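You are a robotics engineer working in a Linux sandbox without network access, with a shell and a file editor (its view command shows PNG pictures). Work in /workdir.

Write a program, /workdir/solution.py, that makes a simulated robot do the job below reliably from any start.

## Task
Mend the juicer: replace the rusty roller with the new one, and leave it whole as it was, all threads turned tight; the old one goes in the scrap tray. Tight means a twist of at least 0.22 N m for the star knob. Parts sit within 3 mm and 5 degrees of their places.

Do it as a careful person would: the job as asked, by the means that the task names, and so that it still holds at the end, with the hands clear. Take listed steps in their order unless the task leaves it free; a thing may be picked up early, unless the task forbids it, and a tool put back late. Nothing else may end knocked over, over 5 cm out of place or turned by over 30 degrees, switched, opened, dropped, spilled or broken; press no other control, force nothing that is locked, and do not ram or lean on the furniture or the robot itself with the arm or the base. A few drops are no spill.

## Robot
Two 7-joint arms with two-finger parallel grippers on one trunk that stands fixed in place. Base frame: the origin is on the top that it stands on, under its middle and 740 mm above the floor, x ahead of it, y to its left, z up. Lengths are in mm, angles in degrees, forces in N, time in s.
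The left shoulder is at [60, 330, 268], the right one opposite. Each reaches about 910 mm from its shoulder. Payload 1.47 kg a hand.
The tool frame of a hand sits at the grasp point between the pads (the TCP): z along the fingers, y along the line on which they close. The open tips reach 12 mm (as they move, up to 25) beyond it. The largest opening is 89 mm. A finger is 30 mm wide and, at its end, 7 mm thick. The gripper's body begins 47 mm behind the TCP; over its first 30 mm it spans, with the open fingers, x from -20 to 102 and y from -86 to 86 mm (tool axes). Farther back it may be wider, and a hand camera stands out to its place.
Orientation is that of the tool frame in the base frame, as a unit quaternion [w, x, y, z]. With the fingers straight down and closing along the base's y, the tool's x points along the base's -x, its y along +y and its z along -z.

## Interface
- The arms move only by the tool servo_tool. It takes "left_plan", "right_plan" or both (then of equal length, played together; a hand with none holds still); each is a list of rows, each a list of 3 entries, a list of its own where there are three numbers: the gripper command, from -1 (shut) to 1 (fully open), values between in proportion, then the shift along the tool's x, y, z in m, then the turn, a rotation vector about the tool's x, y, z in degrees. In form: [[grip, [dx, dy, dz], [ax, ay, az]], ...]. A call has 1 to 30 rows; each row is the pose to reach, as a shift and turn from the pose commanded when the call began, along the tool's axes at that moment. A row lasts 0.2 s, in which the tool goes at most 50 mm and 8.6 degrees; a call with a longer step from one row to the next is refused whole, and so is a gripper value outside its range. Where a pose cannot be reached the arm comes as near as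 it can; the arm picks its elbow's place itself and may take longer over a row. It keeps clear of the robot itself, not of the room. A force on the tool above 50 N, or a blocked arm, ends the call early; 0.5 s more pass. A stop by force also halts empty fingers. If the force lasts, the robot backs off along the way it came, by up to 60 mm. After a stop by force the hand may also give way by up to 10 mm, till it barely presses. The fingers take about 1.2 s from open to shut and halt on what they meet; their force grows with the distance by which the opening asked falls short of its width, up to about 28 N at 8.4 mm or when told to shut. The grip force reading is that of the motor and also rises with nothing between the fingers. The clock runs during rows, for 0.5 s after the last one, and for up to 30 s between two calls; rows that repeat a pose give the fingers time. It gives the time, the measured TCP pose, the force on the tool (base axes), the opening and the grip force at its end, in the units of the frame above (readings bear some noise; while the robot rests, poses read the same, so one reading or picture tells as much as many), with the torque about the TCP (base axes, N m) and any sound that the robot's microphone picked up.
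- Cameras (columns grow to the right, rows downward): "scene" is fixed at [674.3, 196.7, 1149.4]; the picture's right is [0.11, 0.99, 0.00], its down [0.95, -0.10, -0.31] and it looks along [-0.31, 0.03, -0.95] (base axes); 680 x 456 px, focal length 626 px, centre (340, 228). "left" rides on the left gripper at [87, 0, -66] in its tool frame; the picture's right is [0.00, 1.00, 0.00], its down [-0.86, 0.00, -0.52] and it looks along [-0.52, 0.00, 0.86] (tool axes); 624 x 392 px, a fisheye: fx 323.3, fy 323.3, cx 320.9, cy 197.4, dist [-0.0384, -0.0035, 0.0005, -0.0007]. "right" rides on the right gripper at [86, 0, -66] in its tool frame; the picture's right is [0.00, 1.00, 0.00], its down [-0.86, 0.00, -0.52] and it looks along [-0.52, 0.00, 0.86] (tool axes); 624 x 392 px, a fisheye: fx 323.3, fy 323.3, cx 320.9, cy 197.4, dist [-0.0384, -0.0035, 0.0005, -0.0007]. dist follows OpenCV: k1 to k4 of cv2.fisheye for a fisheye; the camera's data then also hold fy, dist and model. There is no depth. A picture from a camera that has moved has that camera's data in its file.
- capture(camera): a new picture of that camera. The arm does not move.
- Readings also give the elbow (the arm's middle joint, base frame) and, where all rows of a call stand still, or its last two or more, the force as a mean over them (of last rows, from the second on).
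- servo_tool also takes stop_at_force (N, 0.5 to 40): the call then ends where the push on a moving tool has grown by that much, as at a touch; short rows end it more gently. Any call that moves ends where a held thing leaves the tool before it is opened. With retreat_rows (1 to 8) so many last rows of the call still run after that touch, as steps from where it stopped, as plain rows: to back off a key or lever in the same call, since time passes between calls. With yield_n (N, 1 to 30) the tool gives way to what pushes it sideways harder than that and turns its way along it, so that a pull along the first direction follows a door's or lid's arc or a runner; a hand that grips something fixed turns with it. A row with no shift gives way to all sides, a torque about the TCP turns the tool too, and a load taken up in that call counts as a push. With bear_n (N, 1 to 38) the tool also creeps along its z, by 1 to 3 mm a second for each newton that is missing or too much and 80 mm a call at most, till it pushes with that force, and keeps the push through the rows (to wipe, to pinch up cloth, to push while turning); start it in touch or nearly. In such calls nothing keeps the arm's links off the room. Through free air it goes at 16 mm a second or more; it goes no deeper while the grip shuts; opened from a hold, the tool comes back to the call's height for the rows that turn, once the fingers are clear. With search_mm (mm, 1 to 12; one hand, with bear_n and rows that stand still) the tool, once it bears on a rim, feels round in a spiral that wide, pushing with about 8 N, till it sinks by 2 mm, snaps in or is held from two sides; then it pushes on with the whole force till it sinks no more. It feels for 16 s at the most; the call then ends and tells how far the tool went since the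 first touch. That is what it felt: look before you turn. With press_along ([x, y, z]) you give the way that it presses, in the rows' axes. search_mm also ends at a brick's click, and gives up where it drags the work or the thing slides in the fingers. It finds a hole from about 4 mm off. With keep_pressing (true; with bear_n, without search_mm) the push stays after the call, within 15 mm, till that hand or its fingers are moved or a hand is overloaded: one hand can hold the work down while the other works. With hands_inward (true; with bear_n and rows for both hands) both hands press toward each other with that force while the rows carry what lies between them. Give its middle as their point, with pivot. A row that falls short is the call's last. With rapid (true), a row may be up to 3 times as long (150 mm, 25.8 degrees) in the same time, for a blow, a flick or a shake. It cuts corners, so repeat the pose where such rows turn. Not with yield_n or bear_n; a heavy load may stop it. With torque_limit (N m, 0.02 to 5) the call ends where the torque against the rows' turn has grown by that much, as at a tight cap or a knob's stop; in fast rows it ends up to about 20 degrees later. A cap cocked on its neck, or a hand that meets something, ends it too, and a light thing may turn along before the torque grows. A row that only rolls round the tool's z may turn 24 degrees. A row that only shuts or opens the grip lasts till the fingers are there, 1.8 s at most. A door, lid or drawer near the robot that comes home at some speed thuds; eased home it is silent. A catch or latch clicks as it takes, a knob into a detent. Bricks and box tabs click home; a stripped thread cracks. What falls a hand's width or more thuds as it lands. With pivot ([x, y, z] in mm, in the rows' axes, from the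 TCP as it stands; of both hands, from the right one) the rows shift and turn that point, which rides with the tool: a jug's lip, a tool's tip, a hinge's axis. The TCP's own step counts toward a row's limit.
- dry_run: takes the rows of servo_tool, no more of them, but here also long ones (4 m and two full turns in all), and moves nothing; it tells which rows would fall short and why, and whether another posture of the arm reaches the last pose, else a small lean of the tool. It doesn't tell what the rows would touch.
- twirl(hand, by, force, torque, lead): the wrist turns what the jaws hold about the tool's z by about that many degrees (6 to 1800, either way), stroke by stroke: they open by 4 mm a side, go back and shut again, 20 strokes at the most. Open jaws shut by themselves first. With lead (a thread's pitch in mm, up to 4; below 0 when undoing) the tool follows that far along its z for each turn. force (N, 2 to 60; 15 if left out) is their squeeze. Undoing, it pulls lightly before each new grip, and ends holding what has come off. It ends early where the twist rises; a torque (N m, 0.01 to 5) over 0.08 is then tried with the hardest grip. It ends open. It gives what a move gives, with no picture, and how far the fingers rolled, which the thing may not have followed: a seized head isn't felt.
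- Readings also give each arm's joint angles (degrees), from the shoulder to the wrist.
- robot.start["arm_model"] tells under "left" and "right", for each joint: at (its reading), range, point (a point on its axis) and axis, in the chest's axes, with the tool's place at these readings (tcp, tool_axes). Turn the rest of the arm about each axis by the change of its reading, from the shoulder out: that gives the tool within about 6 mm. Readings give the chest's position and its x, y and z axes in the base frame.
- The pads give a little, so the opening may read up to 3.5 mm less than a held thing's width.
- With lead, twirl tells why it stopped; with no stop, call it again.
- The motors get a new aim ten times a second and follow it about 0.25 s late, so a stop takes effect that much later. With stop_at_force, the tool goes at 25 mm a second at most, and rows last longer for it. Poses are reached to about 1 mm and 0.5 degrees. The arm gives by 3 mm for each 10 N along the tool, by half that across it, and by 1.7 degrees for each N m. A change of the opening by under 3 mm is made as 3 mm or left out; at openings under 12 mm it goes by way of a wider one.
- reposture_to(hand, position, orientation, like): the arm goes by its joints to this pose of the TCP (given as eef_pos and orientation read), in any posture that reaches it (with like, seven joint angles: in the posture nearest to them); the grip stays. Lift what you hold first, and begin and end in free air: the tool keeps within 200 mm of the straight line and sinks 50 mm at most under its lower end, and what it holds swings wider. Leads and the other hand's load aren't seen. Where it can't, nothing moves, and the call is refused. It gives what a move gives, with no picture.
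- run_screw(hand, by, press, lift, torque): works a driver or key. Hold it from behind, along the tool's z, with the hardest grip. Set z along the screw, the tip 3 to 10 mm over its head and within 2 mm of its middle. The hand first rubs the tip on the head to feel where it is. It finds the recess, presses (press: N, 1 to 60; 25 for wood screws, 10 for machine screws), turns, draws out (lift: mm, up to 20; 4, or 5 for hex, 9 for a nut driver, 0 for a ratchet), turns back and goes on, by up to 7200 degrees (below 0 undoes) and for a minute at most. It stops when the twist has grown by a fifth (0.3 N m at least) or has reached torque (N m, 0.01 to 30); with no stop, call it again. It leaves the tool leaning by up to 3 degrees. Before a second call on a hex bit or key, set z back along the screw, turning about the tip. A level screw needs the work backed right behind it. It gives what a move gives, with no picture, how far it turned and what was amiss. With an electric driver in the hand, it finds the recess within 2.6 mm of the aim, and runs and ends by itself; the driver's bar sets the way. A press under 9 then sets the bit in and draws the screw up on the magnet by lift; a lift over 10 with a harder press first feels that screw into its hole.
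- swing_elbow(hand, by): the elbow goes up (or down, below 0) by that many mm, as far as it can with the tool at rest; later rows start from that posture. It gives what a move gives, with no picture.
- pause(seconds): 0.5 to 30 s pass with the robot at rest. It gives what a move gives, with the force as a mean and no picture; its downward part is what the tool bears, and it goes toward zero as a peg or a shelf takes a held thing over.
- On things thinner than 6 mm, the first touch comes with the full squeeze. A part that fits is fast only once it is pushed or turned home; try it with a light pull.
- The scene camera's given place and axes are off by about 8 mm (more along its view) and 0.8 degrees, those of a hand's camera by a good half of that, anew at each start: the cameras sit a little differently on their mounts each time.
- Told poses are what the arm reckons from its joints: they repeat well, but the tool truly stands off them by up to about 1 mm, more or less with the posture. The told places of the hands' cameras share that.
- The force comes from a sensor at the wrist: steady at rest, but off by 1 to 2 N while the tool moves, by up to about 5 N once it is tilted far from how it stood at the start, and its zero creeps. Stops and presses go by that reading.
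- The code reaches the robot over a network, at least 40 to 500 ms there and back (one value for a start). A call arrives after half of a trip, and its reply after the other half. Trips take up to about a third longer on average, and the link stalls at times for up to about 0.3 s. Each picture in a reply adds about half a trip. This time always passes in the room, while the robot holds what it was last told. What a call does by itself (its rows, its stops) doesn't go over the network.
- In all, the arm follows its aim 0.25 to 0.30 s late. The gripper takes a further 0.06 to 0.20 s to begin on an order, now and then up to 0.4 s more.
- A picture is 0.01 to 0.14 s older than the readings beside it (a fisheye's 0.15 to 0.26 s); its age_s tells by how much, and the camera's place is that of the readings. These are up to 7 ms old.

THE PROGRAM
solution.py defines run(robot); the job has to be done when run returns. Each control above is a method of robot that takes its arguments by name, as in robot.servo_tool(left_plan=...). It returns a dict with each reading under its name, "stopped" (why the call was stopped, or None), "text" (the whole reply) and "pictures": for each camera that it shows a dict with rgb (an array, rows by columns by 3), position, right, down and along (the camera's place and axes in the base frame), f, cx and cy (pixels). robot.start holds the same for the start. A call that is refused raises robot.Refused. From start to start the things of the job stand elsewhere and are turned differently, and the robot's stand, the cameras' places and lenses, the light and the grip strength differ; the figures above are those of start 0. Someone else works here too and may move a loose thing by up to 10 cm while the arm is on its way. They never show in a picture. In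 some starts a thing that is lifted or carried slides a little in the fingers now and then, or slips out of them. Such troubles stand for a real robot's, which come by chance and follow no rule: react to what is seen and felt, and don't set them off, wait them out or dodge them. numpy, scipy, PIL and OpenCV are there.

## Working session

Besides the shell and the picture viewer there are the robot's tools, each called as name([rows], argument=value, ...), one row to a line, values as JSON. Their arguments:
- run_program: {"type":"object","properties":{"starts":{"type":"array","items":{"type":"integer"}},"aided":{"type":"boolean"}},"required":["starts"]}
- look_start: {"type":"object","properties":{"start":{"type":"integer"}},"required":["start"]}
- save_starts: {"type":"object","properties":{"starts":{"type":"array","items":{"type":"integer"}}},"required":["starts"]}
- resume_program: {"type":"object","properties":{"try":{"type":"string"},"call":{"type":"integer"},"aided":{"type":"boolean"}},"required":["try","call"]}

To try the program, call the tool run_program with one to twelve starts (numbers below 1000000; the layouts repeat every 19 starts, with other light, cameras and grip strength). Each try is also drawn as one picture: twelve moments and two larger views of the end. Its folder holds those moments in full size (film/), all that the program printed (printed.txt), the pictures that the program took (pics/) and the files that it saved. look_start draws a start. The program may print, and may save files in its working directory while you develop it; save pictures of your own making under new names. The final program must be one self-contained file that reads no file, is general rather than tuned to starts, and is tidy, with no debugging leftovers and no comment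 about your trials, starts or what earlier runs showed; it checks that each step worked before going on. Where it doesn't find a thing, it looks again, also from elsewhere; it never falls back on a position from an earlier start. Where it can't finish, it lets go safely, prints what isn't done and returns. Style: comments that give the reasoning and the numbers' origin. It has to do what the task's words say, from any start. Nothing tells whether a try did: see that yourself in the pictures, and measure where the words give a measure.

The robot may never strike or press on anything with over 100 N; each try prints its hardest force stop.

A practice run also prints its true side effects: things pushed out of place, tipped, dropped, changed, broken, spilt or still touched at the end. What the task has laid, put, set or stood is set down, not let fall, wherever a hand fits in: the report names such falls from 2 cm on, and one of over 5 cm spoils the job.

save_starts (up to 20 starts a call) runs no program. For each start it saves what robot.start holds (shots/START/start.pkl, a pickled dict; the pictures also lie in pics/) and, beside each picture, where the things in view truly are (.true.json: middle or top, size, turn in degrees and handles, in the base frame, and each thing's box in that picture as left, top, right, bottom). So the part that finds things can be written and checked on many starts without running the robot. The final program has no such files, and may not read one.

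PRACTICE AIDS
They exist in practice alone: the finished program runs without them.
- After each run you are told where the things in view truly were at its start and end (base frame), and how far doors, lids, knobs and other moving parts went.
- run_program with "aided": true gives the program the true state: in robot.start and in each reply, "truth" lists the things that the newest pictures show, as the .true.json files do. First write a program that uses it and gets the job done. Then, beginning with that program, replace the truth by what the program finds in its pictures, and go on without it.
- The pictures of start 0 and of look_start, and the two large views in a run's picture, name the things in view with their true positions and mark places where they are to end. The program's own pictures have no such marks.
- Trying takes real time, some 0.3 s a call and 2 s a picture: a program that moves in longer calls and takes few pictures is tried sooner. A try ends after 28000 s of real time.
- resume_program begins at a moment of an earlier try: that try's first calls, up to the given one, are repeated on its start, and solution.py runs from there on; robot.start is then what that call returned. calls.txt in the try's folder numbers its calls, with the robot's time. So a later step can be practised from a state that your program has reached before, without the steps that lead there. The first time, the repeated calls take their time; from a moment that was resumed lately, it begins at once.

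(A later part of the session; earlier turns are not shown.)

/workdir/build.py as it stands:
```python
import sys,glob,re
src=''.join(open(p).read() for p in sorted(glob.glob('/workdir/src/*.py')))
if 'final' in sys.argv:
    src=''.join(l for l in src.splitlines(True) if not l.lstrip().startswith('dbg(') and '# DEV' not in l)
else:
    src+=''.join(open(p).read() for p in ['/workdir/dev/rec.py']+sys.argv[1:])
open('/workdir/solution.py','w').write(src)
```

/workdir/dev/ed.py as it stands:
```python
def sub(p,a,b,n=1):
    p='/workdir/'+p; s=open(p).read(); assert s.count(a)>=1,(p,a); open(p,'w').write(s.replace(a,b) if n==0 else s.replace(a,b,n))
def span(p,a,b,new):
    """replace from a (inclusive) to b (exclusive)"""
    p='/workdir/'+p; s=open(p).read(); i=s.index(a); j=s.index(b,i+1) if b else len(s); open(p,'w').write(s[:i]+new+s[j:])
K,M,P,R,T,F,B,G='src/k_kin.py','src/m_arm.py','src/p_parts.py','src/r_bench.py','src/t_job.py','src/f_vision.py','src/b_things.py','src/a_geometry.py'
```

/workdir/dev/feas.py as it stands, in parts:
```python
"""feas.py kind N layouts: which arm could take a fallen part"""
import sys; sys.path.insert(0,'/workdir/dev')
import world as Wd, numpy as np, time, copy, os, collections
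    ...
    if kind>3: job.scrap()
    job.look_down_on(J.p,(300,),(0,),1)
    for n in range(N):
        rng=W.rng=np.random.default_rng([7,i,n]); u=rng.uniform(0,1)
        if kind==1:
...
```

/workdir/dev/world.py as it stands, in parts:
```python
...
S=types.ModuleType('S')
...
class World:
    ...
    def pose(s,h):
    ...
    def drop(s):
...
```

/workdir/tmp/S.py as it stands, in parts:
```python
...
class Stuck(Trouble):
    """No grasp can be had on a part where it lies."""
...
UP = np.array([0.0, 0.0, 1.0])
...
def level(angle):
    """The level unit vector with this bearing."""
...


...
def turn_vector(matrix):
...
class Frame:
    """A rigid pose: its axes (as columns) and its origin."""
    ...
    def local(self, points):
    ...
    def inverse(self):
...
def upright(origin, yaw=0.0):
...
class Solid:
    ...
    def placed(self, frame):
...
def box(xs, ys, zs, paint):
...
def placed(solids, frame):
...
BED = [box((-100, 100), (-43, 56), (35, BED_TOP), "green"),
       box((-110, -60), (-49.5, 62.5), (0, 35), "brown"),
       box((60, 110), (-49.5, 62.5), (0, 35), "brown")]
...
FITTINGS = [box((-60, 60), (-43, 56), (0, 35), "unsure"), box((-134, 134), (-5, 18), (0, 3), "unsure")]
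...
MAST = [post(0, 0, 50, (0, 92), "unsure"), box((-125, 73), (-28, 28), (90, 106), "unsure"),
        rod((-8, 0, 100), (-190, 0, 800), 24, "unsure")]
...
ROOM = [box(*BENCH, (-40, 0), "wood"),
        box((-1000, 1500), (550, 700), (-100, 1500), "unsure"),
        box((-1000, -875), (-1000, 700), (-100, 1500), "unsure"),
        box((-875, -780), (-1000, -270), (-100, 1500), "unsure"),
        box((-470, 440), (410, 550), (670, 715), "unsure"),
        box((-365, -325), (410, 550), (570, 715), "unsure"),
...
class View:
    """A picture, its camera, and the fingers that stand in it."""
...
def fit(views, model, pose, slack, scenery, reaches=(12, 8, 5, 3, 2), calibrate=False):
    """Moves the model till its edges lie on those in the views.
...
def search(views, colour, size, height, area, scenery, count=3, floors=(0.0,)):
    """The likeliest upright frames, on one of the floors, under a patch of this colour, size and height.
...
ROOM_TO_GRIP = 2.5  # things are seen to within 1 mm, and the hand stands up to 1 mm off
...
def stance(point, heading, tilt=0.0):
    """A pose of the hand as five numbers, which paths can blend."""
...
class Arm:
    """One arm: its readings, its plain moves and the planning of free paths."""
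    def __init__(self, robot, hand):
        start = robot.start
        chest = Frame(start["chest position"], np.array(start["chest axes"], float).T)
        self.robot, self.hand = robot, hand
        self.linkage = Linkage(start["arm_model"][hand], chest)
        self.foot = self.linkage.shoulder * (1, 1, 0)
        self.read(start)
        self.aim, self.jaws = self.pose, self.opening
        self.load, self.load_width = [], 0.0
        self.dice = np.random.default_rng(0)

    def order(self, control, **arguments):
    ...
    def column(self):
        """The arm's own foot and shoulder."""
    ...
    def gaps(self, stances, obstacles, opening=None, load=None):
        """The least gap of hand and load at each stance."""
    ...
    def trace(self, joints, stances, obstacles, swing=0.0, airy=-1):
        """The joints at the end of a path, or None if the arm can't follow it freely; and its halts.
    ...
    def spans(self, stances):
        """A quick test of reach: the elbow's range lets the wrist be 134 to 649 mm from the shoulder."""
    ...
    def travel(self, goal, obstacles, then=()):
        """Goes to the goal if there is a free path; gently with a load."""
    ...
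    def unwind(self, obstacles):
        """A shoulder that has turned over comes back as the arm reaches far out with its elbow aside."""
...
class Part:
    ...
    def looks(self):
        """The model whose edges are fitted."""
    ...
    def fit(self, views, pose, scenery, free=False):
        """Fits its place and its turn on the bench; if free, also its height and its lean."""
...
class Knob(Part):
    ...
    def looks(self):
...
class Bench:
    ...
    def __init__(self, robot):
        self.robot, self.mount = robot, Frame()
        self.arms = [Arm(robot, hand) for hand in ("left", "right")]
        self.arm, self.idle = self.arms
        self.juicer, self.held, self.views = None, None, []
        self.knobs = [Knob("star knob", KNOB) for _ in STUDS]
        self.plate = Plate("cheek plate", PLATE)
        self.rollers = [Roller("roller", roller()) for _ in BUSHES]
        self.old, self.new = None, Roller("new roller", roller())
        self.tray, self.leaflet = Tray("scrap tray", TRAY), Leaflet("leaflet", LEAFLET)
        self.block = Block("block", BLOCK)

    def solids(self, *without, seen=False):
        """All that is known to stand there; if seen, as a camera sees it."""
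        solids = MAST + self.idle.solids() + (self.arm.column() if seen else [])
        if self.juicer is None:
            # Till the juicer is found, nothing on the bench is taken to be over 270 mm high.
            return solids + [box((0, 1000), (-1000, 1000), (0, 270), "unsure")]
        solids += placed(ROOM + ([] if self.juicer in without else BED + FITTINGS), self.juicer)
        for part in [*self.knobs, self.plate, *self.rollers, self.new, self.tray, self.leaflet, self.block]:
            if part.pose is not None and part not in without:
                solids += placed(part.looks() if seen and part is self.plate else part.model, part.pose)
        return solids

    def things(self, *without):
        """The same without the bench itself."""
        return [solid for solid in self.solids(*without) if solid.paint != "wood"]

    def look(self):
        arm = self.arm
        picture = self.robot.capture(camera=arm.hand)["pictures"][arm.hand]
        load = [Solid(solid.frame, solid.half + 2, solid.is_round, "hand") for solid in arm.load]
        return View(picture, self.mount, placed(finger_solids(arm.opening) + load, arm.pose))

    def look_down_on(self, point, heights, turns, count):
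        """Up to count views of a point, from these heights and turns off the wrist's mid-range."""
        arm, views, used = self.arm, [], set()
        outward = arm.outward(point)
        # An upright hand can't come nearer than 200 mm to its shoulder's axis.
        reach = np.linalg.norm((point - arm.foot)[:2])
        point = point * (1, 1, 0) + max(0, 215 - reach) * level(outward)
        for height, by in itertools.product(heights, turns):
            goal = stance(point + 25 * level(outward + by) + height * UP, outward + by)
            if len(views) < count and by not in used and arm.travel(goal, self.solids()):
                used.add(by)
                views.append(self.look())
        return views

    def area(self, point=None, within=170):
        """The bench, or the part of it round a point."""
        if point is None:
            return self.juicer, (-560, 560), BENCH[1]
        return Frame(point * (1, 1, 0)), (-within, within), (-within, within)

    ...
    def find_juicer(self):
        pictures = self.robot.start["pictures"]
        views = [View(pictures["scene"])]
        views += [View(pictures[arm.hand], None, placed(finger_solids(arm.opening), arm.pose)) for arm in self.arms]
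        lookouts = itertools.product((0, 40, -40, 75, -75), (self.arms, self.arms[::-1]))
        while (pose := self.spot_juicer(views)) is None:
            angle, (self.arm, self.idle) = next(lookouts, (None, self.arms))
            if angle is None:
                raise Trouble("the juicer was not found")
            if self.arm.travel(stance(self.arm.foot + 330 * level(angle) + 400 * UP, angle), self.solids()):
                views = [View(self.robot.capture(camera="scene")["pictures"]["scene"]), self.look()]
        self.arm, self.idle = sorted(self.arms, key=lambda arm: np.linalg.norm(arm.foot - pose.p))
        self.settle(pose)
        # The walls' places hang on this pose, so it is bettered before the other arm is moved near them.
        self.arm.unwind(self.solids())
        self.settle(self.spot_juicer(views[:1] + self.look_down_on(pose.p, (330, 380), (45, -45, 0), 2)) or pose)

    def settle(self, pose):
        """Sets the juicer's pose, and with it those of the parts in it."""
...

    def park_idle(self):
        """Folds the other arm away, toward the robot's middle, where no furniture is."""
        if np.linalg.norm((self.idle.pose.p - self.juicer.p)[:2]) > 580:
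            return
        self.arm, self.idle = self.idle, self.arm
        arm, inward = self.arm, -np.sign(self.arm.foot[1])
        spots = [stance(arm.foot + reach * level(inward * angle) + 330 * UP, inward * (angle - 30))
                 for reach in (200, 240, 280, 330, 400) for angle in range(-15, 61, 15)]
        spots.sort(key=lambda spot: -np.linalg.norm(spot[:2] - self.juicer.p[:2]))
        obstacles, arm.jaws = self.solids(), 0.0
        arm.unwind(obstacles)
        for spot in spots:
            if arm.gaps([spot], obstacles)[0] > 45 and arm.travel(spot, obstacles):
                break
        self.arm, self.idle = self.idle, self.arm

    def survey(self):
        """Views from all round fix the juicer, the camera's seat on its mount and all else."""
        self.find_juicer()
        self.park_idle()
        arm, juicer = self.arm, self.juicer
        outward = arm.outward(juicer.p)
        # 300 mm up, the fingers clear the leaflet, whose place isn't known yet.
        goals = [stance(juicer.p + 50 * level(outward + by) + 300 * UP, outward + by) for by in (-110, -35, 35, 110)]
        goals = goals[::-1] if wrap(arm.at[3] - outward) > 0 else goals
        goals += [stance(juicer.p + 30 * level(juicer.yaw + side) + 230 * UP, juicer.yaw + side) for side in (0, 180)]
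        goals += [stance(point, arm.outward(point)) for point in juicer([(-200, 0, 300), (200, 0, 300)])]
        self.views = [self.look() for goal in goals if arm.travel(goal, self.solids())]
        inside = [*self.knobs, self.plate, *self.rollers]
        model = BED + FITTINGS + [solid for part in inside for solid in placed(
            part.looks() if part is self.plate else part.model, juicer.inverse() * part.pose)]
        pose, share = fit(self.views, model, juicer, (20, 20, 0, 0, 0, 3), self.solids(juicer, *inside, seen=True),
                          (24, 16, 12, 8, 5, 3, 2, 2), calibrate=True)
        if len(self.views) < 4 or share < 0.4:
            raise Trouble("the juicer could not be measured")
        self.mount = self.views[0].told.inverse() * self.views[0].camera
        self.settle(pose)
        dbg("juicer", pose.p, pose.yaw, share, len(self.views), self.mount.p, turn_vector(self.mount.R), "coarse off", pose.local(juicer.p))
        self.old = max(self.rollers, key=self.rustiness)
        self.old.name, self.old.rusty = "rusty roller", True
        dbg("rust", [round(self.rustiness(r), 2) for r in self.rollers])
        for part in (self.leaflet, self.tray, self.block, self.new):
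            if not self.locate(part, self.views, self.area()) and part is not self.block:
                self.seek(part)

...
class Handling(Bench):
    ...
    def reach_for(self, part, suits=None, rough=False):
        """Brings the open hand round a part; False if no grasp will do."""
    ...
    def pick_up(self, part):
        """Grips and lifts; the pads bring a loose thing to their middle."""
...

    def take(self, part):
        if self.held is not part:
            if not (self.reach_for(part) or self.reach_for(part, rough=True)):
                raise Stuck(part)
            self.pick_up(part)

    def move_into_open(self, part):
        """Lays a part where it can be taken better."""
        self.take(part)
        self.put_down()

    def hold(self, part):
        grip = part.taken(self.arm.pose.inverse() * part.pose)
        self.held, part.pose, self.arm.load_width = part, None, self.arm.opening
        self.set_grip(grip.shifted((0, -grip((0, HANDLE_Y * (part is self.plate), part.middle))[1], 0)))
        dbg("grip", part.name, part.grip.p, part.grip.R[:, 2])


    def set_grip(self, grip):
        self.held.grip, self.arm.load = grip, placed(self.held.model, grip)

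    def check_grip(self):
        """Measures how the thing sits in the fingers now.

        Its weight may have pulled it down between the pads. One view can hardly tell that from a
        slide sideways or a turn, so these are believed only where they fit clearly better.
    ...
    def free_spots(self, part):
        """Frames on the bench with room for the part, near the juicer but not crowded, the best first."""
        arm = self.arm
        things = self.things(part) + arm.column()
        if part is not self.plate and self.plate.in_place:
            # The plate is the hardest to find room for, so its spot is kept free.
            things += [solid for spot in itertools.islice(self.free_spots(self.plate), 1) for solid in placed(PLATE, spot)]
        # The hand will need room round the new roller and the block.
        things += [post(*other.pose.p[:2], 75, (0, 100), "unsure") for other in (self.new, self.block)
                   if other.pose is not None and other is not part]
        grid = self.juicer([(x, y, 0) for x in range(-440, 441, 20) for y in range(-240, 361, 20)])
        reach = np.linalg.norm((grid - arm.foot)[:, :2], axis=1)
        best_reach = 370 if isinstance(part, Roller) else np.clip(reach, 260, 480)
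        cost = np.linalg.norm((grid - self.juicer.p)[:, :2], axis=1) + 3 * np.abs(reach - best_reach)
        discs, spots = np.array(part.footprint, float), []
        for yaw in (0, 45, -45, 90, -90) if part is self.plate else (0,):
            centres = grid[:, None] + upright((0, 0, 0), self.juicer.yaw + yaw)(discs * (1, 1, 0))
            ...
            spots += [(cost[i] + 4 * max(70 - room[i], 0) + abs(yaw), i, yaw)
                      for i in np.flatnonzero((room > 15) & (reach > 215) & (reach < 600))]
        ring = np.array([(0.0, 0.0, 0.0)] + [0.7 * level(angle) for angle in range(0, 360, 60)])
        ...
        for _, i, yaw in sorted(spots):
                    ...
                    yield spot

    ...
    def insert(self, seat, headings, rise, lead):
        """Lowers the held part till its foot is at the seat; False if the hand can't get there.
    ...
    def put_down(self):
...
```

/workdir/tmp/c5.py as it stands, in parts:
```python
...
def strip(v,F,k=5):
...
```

```bash
cd /workdir && cat > tmp/p4.py <<'EOF'
import sys; sys.path.insert(0,'/workdir/dev')
from ed import *
sub(M,'''        self.load, self.load_width = [], 0.0
''','''        self.load, self.load_width = [], 0.0
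        self.mount = Frame()  # how far its camera sits off the told place
''')
sub(R,'''        self.robot, self.mount = robot, Frame()
        self.arms = [Arm(robot, hand) for hand in ("left", "right")]
        self.arm, self.idle = self.arms
''','''        self.robot, self.arms = robot, [Arm(robot, hand) for hand in ("left", "right")]
        self.arm, self.idle = self.arms
        self.main = None  # the arm that does the job; the other one only helps it out
''')
sub(R,"View(picture, self.mount,","View(picture, arm.mount,")
span(R,'''        # An upright hand can't come nearer''','''    def area(''','''        # An upright hand can't come nearer than 200 mm to its shoulder's axis.
        reach = np.linalg.norm((point - arm.foot)[:2])
        for back, height, by in itertools.product((0, 70, 140), heights, turns):
            over = arm.foot + max(reach - back, 215) * level(outward) + height * UP
            goal = stance(over + 25 * level(outward + by), outward + by)
            if len(views) < (min(count, 2) if back else count) and by not in used and arm.travel(goal, self.solids()):
                used.add(by)
                views.append(self.look())
        return views

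''')
sub(R,'''        self.settle(pose)
        # The walls''','''        self.main = self.arm
        self.settle(pose)
        # The walls''')
span(R,'''    def park_idle(self):''','''    def survey(''','''    def change_arms(self):
        self.arm, self.idle = self.idle, self.arm

    def hand_over(self, point):
        """Folds the arm away from a point, and goes on with the other one."""
        arm, inward = self.arm, -np.sign(self.arm.foot[1])
        if arm is self.main or np.linalg.norm((arm.pose.p - point)[:2]) < 580:
            # The main arm has room along the bench's front; the other may have a wall on its outer side.
            angles = range(-90, 1, 15) if arm is self.main else range(-15, 61, 15)
            spots = [stance(arm.foot + reach * level(inward * angle) + 330 * UP, inward * (angle - 30))
                     for reach in (200, 240, 280, 330, 400) for angle in angles]
            spots.sort(key=lambda spot: -np.linalg.norm(spot[:2] - point[:2]))
            obstacles, arm.jaws = self.solids(), 0.0
            arm.unwind(obstacles)
            for spot in spots:
                if arm.gaps([spot], obstacles)[0] > 45 and arm.travel(spot, obstacles):
                    break
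        self.change_arms()

    def calibrate(self, views, model, pose, slack, scenery):
        """Fits a thing's pose together with the camera's seat on its mount."""
        found = fit(views, model, pose, slack, scenery, (24, 16, 12, 8, 5, 3, 2, 2), calibrate=True)
        if found[1] > 0.4:
            self.arm.mount = views[0].told.inverse() * views[0].camera
        return found

''')
sub(R,'''        self.park_idle()
''','''        self.change_arms()
        self.hand_over(self.juicer.p)
''')
span(R,'''        pose, share = fit(self.views, model, juicer''','''        if len(self.views) < 4''','''        pose, share = self.calibrate(self.views, model, juicer, (20, 20, 0, 0, 0, 3),
                                     self.solids(juicer, *inside, seen=True))
''')
sub(R,'''        self.mount = self.views[0].told.inverse() * self.views[0].camera
''','')
sub(R,"self.mount.p, turn_vector(self.mount.R)","arm.mount.p, turn_vector(arm.mount.R)")
span(T,'''    def take(self, part):''','''    def move_into_open(''','''    def take(self, part):
        if self.held is not part:
            if not (self.reach_for(part) or self.reach_for(part, rough=True) or self.fetch(part) and self.reach_for(part)):
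                raise Stuck(part)
            self.pick_up(part)

    def fetch(self, part):
        """Has the other arm bring a part out from where this one can't get at it, as by its own foot."""
        def has_room(rough):
            part.rough = rough
            grasps = [grasp for grasp in (part.rough_grasps if rough else part.grasps)(helper) if helper.spans([grasp])]
            return grasps and helper.gaps(grasps, obstacles, part.opening).max() >= ROOM_TO_GRIP

        helper, obstacles = self.idle, self.scenery() + self.arm.column()
        if helper is self.main or not (has_room(False) or has_room(True)):
            return False
        self.hand_over(part.pose.p)
        helper.unwind(self.solids())
        views = self.look_down_on(part.pose.p, (180, 240, 300), (-70, 0, 70, -120, 120), 3)
        self.calibrate(views, part.looks(), part.pose, (3, 3, 3, 0, 0, 0), self.solids(part, seen=True))
        self.move_into_open(part)
        self.hand_over(self.juicer.p)
        return True

''')
span(R,'''    def solids(self, *without''','''    def things(''','''    def solids(self, *without, seen=False):
        """All that is known to stand there; if seen, as a camera sees it."""
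        return self.scenery(*without, seen=seen) + self.idle.solids() + (self.arm.column() if seen else [])

    def scenery(self, *without, seen=False):
        """The same without the arms."""
        if self.juicer is None:
            # Till the juicer is found, nothing on the bench is taken to be over 270 mm high.
            return MAST + [box((0, 1000), (-1000, 1000), (0, 270), "unsure")]
        solids = MAST + placed(ROOM + ([] if self.juicer in without else BED + FITTINGS), self.juicer)
        for part in [*self.knobs, self.plate, *self.rollers, self.new, self.tray, self.leaflet, self.block]:
            if part.pose is not None and part not in without:
                solids += placed(part.looks() if seen and part is self.plate else part.model, part.pose)
        return solids

''')
sub(R,'''"""The same without the bench itself."""''','''"""All that stands there but the bench itself."""''')
sub(T,'''        reach = np.linalg.norm((grid - arm.foot)[:, :2], axis=1)
''','''        reach, own = (np.linalg.norm((grid - foot)[:, :2], axis=1) for foot in (self.main.foot, arm.foot))
''')
sub(T,'''        cost = np.linalg.norm((grid - self.juicer.p)[:, :2], axis=1) + 3 * np.abs(reach - best_reach)
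''','''        # A knob belongs beyond its own end of the juicer, so that it isn't carried along the gap under the bed.
        near = self.juicer.p + 2 * ((part.home or self.juicer).p - self.juicer.p)
        cost = np.linalg.norm((grid - near)[:, :2], axis=1) + 3 * np.abs(reach - best_reach)
''')
sub(T,"(reach > 215) & (reach < 600))]","(reach > 215) & (reach < 600) & (own < 640))]")
sub(T,'''        arm.unwind(obstacles)


def slant''','''        arm.unwind(obstacles)
        if self.main is self.idle:
            if self.held:
                self.put_down()
            self.hand_over(self.juicer.p)


def slant''')
sub('dev/feas.py',"    job.look_down_on(J.p,(300,),(0,),1)\n","    job.look_down_on(J.p,(300,),(0,),1)\n    if kind==1: print(i,'spots',[J.local(next(job.free_spots(k)).p)[:2] for k in job.knobs])\n")
EOF
python3 tmp/p4.py; python3 build.py; (timeout 570 python3 dev/feas.py 1 40 0 1 4 7 > tmp/o1.txt 2>&1 & timeout 570 python3 dev/feas.py 1 40 3 12 8 14 > tmp/o2.txt 2>&1; wait); cat tmp/o1.txt tmp/o2.txt | tr -s ' '| cut -c1-200 | head -60
```

```text
0 spots [array([-200., -140.]), array([120., 140.])]
1 spots [array([-120., 140.]), array([260., 180.])]
4 spots [array([-140., 160.]), array([ 300., -140.])]
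4 26 helper [-125. -1.2 17.5] [-0.2 -1. 0. ]
7 spots [array([-140., 160.]), array([ 60., 140.])]
1 {'main': 147, 'floor': 12, 'helper': 1}
3 spots [array([-200., -140.]), array([140., 160.])]
3 4 none [-117.7 21.4 7.8] [-0.5 0.7 0.5]
12 spots [array([-140., 160.]), array([120., 160.])]
12 19 none [41.8 60. 7.8] [-0.8 0.2 0.5]
8 spots [array([-240., 160.]), array([ 300., -120.])]
8 34 helper [-135.2 26.9 7.8] [-0.9 -0.1 0.5]
14 spots [array([-120., 140.]), array([ 160., -140.])]
1 {'main': 150, 'none': 2, 'floor': 7, 'helper': 1}
```

```bash
cd /workdir && cat dev/phys.py && cat > tmp/s8.py <<'EOF'
import re,glob,numpy as np,sys
sys.path.insert(0,'/workdir/dev'); import world as Wd
from world import S
num=lambda s: np.array([float(x) for x in s.replace(',',' ').split()])
for f in sorted(glob.glob('runs/02*/trace.txt'))+sorted(glob.glob('runs/013*/trace.txt')):
    J=None; drop=None
    for l in open(f):
        if l.startswith('juicer '): J=S.upright(num(re.search(r'\[([^]]*)\]',l).group(1)),float(l.split(']')[1].split()[0]))
        if l.startswith('  #') and ' op=' in l: p=num(re.search(r' p=\[([^]]*)\]',l).group(1))
        if l.startswith('grip '): held=l
        if l.startswith('DROPPED star') or 'slipped out' in l and 'knob' in held: drop=J.local(p); kind=l[:4]
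        if drop is not None and l.startswith('locate star knob 3'):
            q=num(re.search(r'array\(\[([^]]*)\]',l).group(1)); print(f[5:16],kind,drop.round(),q.round(),round(np.linalg.norm((q-drop)[:2])),l.split('tilt')[-1].strip()); drop=None
EOF
python3 tmp/s8.py | tr -s ' '
```

```text
"""drops a part onto my own model of the scene, for realistic rest poses"""
import mujoco,numpy as np
from scipy.spatial.transform import Rotation
def _q(R): x,y,z,w=Rotation.from_matrix(R).as_quat(); return f'{w} {x} {y} {z}'
def _v(p): return ' '.join(str(x/1000) for x in p)
def _g(s):
    return f'<geom type="{"cylinder" if s.is_round else "box"}" size="{_v(s.half[1:] if s.is_round else s.half)}" pos="{_v(s.frame.p)}" quat="{_q(s.frame.R)}"/>'
def fall(S,model,T,solids,rng,spin=2.0,speed=0.05):
    fixed=[s for s in solids if s.half.min()>0.3 and not (s.paint=='unsure' and np.allclose(s.half,(60,49.5,17.5)))]
    xml=f'''<mujoco><option timestep="0.001" cone="elliptic"/><default><geom condim="6" friction="0.6 0.004 0.0002" solref="0.004 0.6" density="3000"/></default>
<worldbody>{"".join(map(_g,fixed))}<body pos="{_v(T.p)}" quat="{_q(T.R)}"><freejoint/>{"".join(_g(s) for s in model if not(s.is_round and abs(s.half[0]-21.9)<0.01))}</body></worldbody></mujoco>'''
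    m=mujoco.MjModel.from_xml_string(xml); d=mujoco.MjData(m)
    d.qvel[:3]=rng.normal(0,speed,3); d.qvel[3:]=rng.normal(0,spin,3)
    for i in range(30):
        mujoco.mj_step(m,d,300)
        if np.abs(d.qvel).max()<0.01 or d.qpos[2]<-0.1: break
    w,x,y,z=d.qpos[3:]
    return S.Frame(d.qpos[:3]*1000,Rotation.from_quat([x,y,z,w]).as_matrix())
020_start2/ TROU [ 4. 97. 215.] [-255. 93. 6.] 259 0
021_start12 DROP [ 40. 37. 215.] [ 40. 39. 131.] 2 1
021_start13 DROP [ 67. 33. 215.] [ 68. 35. 131.] 2 0
021_start13 DROP [ 19. 121. 201.] [-31. 189. 29.] 85 180
021_start13 DROP [-55. 179. 130.] [-81. 166. 7.] 29 58
021_start14 DROP [ 28. -64. 215.] [156. -0. 17.] 144 90
021_start15 DROP [-94. 42. 196.] [ 15. 184. 30.] 179 180
021_start15 DROP [-99. 170. 130.] [ -2. 106. 29.] 117 180
021_start15 DROP [ -5. 114. 109.] [-41. 76. 16.] 53 90
021_start16 DROP [-64. 14. 215.] [-64. 14. 131.] 1 0
021_start16 DROP [ 11. 68. 215.] [-113. 100. 0.] 128 0
021_start16 DROP [108. 57. 195.] [382. 136. 0.] 285 0
021_start18 DROP [-48. 51. 215.] [-49. 50. 131.] 1 0
021_start18 DROP [ 82. 99. 196.] [222. 169. 27.] 157 176
021_start18 DROP [157. 155. 130.] [104. 192. 0.] 64 32
021_start6/ DROP [ 82. -47. 196.] [-10. -61. 6.] 94 58
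024_start19 DROP [ 48. -18. 215.] [ 48. -18. 131.] 1 0
024_start20 DROP [-21. 77. 215.] [-67. 83. 7.] 46 58
024_start20 DROP [-72. 127. 130.] [ 7. 74. 0.] 95 0
024_start20 DROP [ -1. 119. 182.] [-69. 94. 0.] 73 0
024_start20 TROU [-72. 98. 77.] [-56. 100. 17.] 16 90
024_start22 DROP [ 50. 96. 214.] [69. 98. 0.] 18 0
024_start22 DROP [ 50. 171. 242.] [104. 76. 16.] 109 90
024_start22 DROP [ 100. -159. 72.] [ 120. -125. 17.] 39 90
024_start23 DROP [-61. 157. 119.] [-120. 193. 27.] 69 180
024_start23 DROP [-129. 186. 200.] [-91. 157. 16.] 48 90
024_start23 DROP [ 99. -162. 117.] [ 96. -159. 7.] 4 58
024_start25 DROP [ 81. -100. 196.] [ 125. -117. 6.] 47 58
024_start25 DROP [-35. 56. 215.] [-32. 102. 8.] 46 58
024_start25 DROP [-93. 109. 147.] [-60. 112. 16.] 33 90
024_start25 TROU [ -3. 134. 130.] [-238. 289. 17.] 281 90
024_start27 DROP [-39. 38. 215.] [ 7. 74. 27.] 58 163
024_start27 DROP [ 4. 108. 244.] [15. 65. 27.] 45 180
024_start27 DROP [130. 169. 200.] [ 42. 155. 27.] 89 180
024_start33 DROP [-53. -18. 215.] [ -98. -114. 16.] 106 90
```

```bash
cd /workdir && wc -l src/*.py && cat dev/w.sh && nproc && python3 build.py && timeout 550 dev/w.sh 2>&1 | tail -30
```

```text
    31 src/0_head.py
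   172 src/a_geometry.py
    77 src/b_things.py
   277 src/f_vision.py
    69 src/k_kin.py
   408 src/m_arm.py
   270 src/p_parts.py
   231 src/r_bench.py
   643 src/t_job.py
  2178 total
#!/bin/bash
cd /workdir; (timeout 560 python3 dev/world.py 0 1 2 3 4 5 6 7 8 9 "$@" > tmp/o1.txt 2>&1 &  timeout 560 python3 dev/world.py 10 11 12 13 14 15 16 17 18 "$@" > tmp/o2.txt 2>&1; wait); cat tmp/o1.txt tmp/o2.txt | cut -c1-260
2
0 0 DONE ok t=826 cpu=10 rep=56,3.1,56 q5=41 q6=22 worst=3.9  
1 1 DONE ok t=850 cpu=23 rep=60,1.7,31 q5=36 q6=25 worst=4.0  
2 2 DONE ok t=766 cpu=10 rep=35,2.9,32 q5=29 q6=26 worst=2.7  
3 3 DONE ok t=804 cpu=11 rep=56,1.7,31 q5=34 q6=23 worst=3.3  
4 4 DONE ok t=792 cpu=11 rep=53,1.9,32 q5=37 q6=24 worst=3.9  
5 5 DONE ok t=803 cpu=11 rep=56,2.0,33 q5=61 q6=24 worst=2.4  
6 6 DONE ok t=772 cpu=11 rep=43,1.7,30 q5=39 q6=22 worst=3.8  
7 7 DONE ok t=836 cpu=40 rep=65,2.4,65 q5=119 q6=19 worst=4.0  
8 8 DONE ok t=833 cpu=18 rep=56,2.2,35 q5=94 q6=24 worst=3.8  
9 9 DONE ok t=817 cpu=19 rep=51,2.4,32 q5=52 q6=24 worst=3.8  
10 10 DONE ok t=789 cpu=11 rep=53,2.0,30 q5=32 q6=23 worst=3.8  
11 11 DONE ok t=806 cpu=11 rep=56,1.6,32 q5=38 q6=23 worst=3.7  
12 12 DONE ok t=765 cpu=10 rep=38,1.9,31 q5=29 q6=26 worst=4.0  
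13 13 DONE ok t=767 cpu=10 rep=37,1.7,33 q5=32 q6=27 worst=3.9  
14 14 DONE ok t=790 cpu=11 rep=51,2.3,31 q5=35 q6=23 worst=4.0  
15 15 DONE ok t=805 cpu=16 rep=51,1.7,32 q5=35 q6=22 worst=4.0  
16 16 DONE ok t=788 cpu=12 rep=53,1.6,30 q5=35 q6=25 worst=4.0  
17 17 DONE ok t=812 cpu=24 rep=46,2.0,31 q5=63 q6=26 worst=3.7  
18 18 DONE ok t=823 cpu=15 rep=50,2.0,33 q5=33 q6=22 worst=4.0  
```

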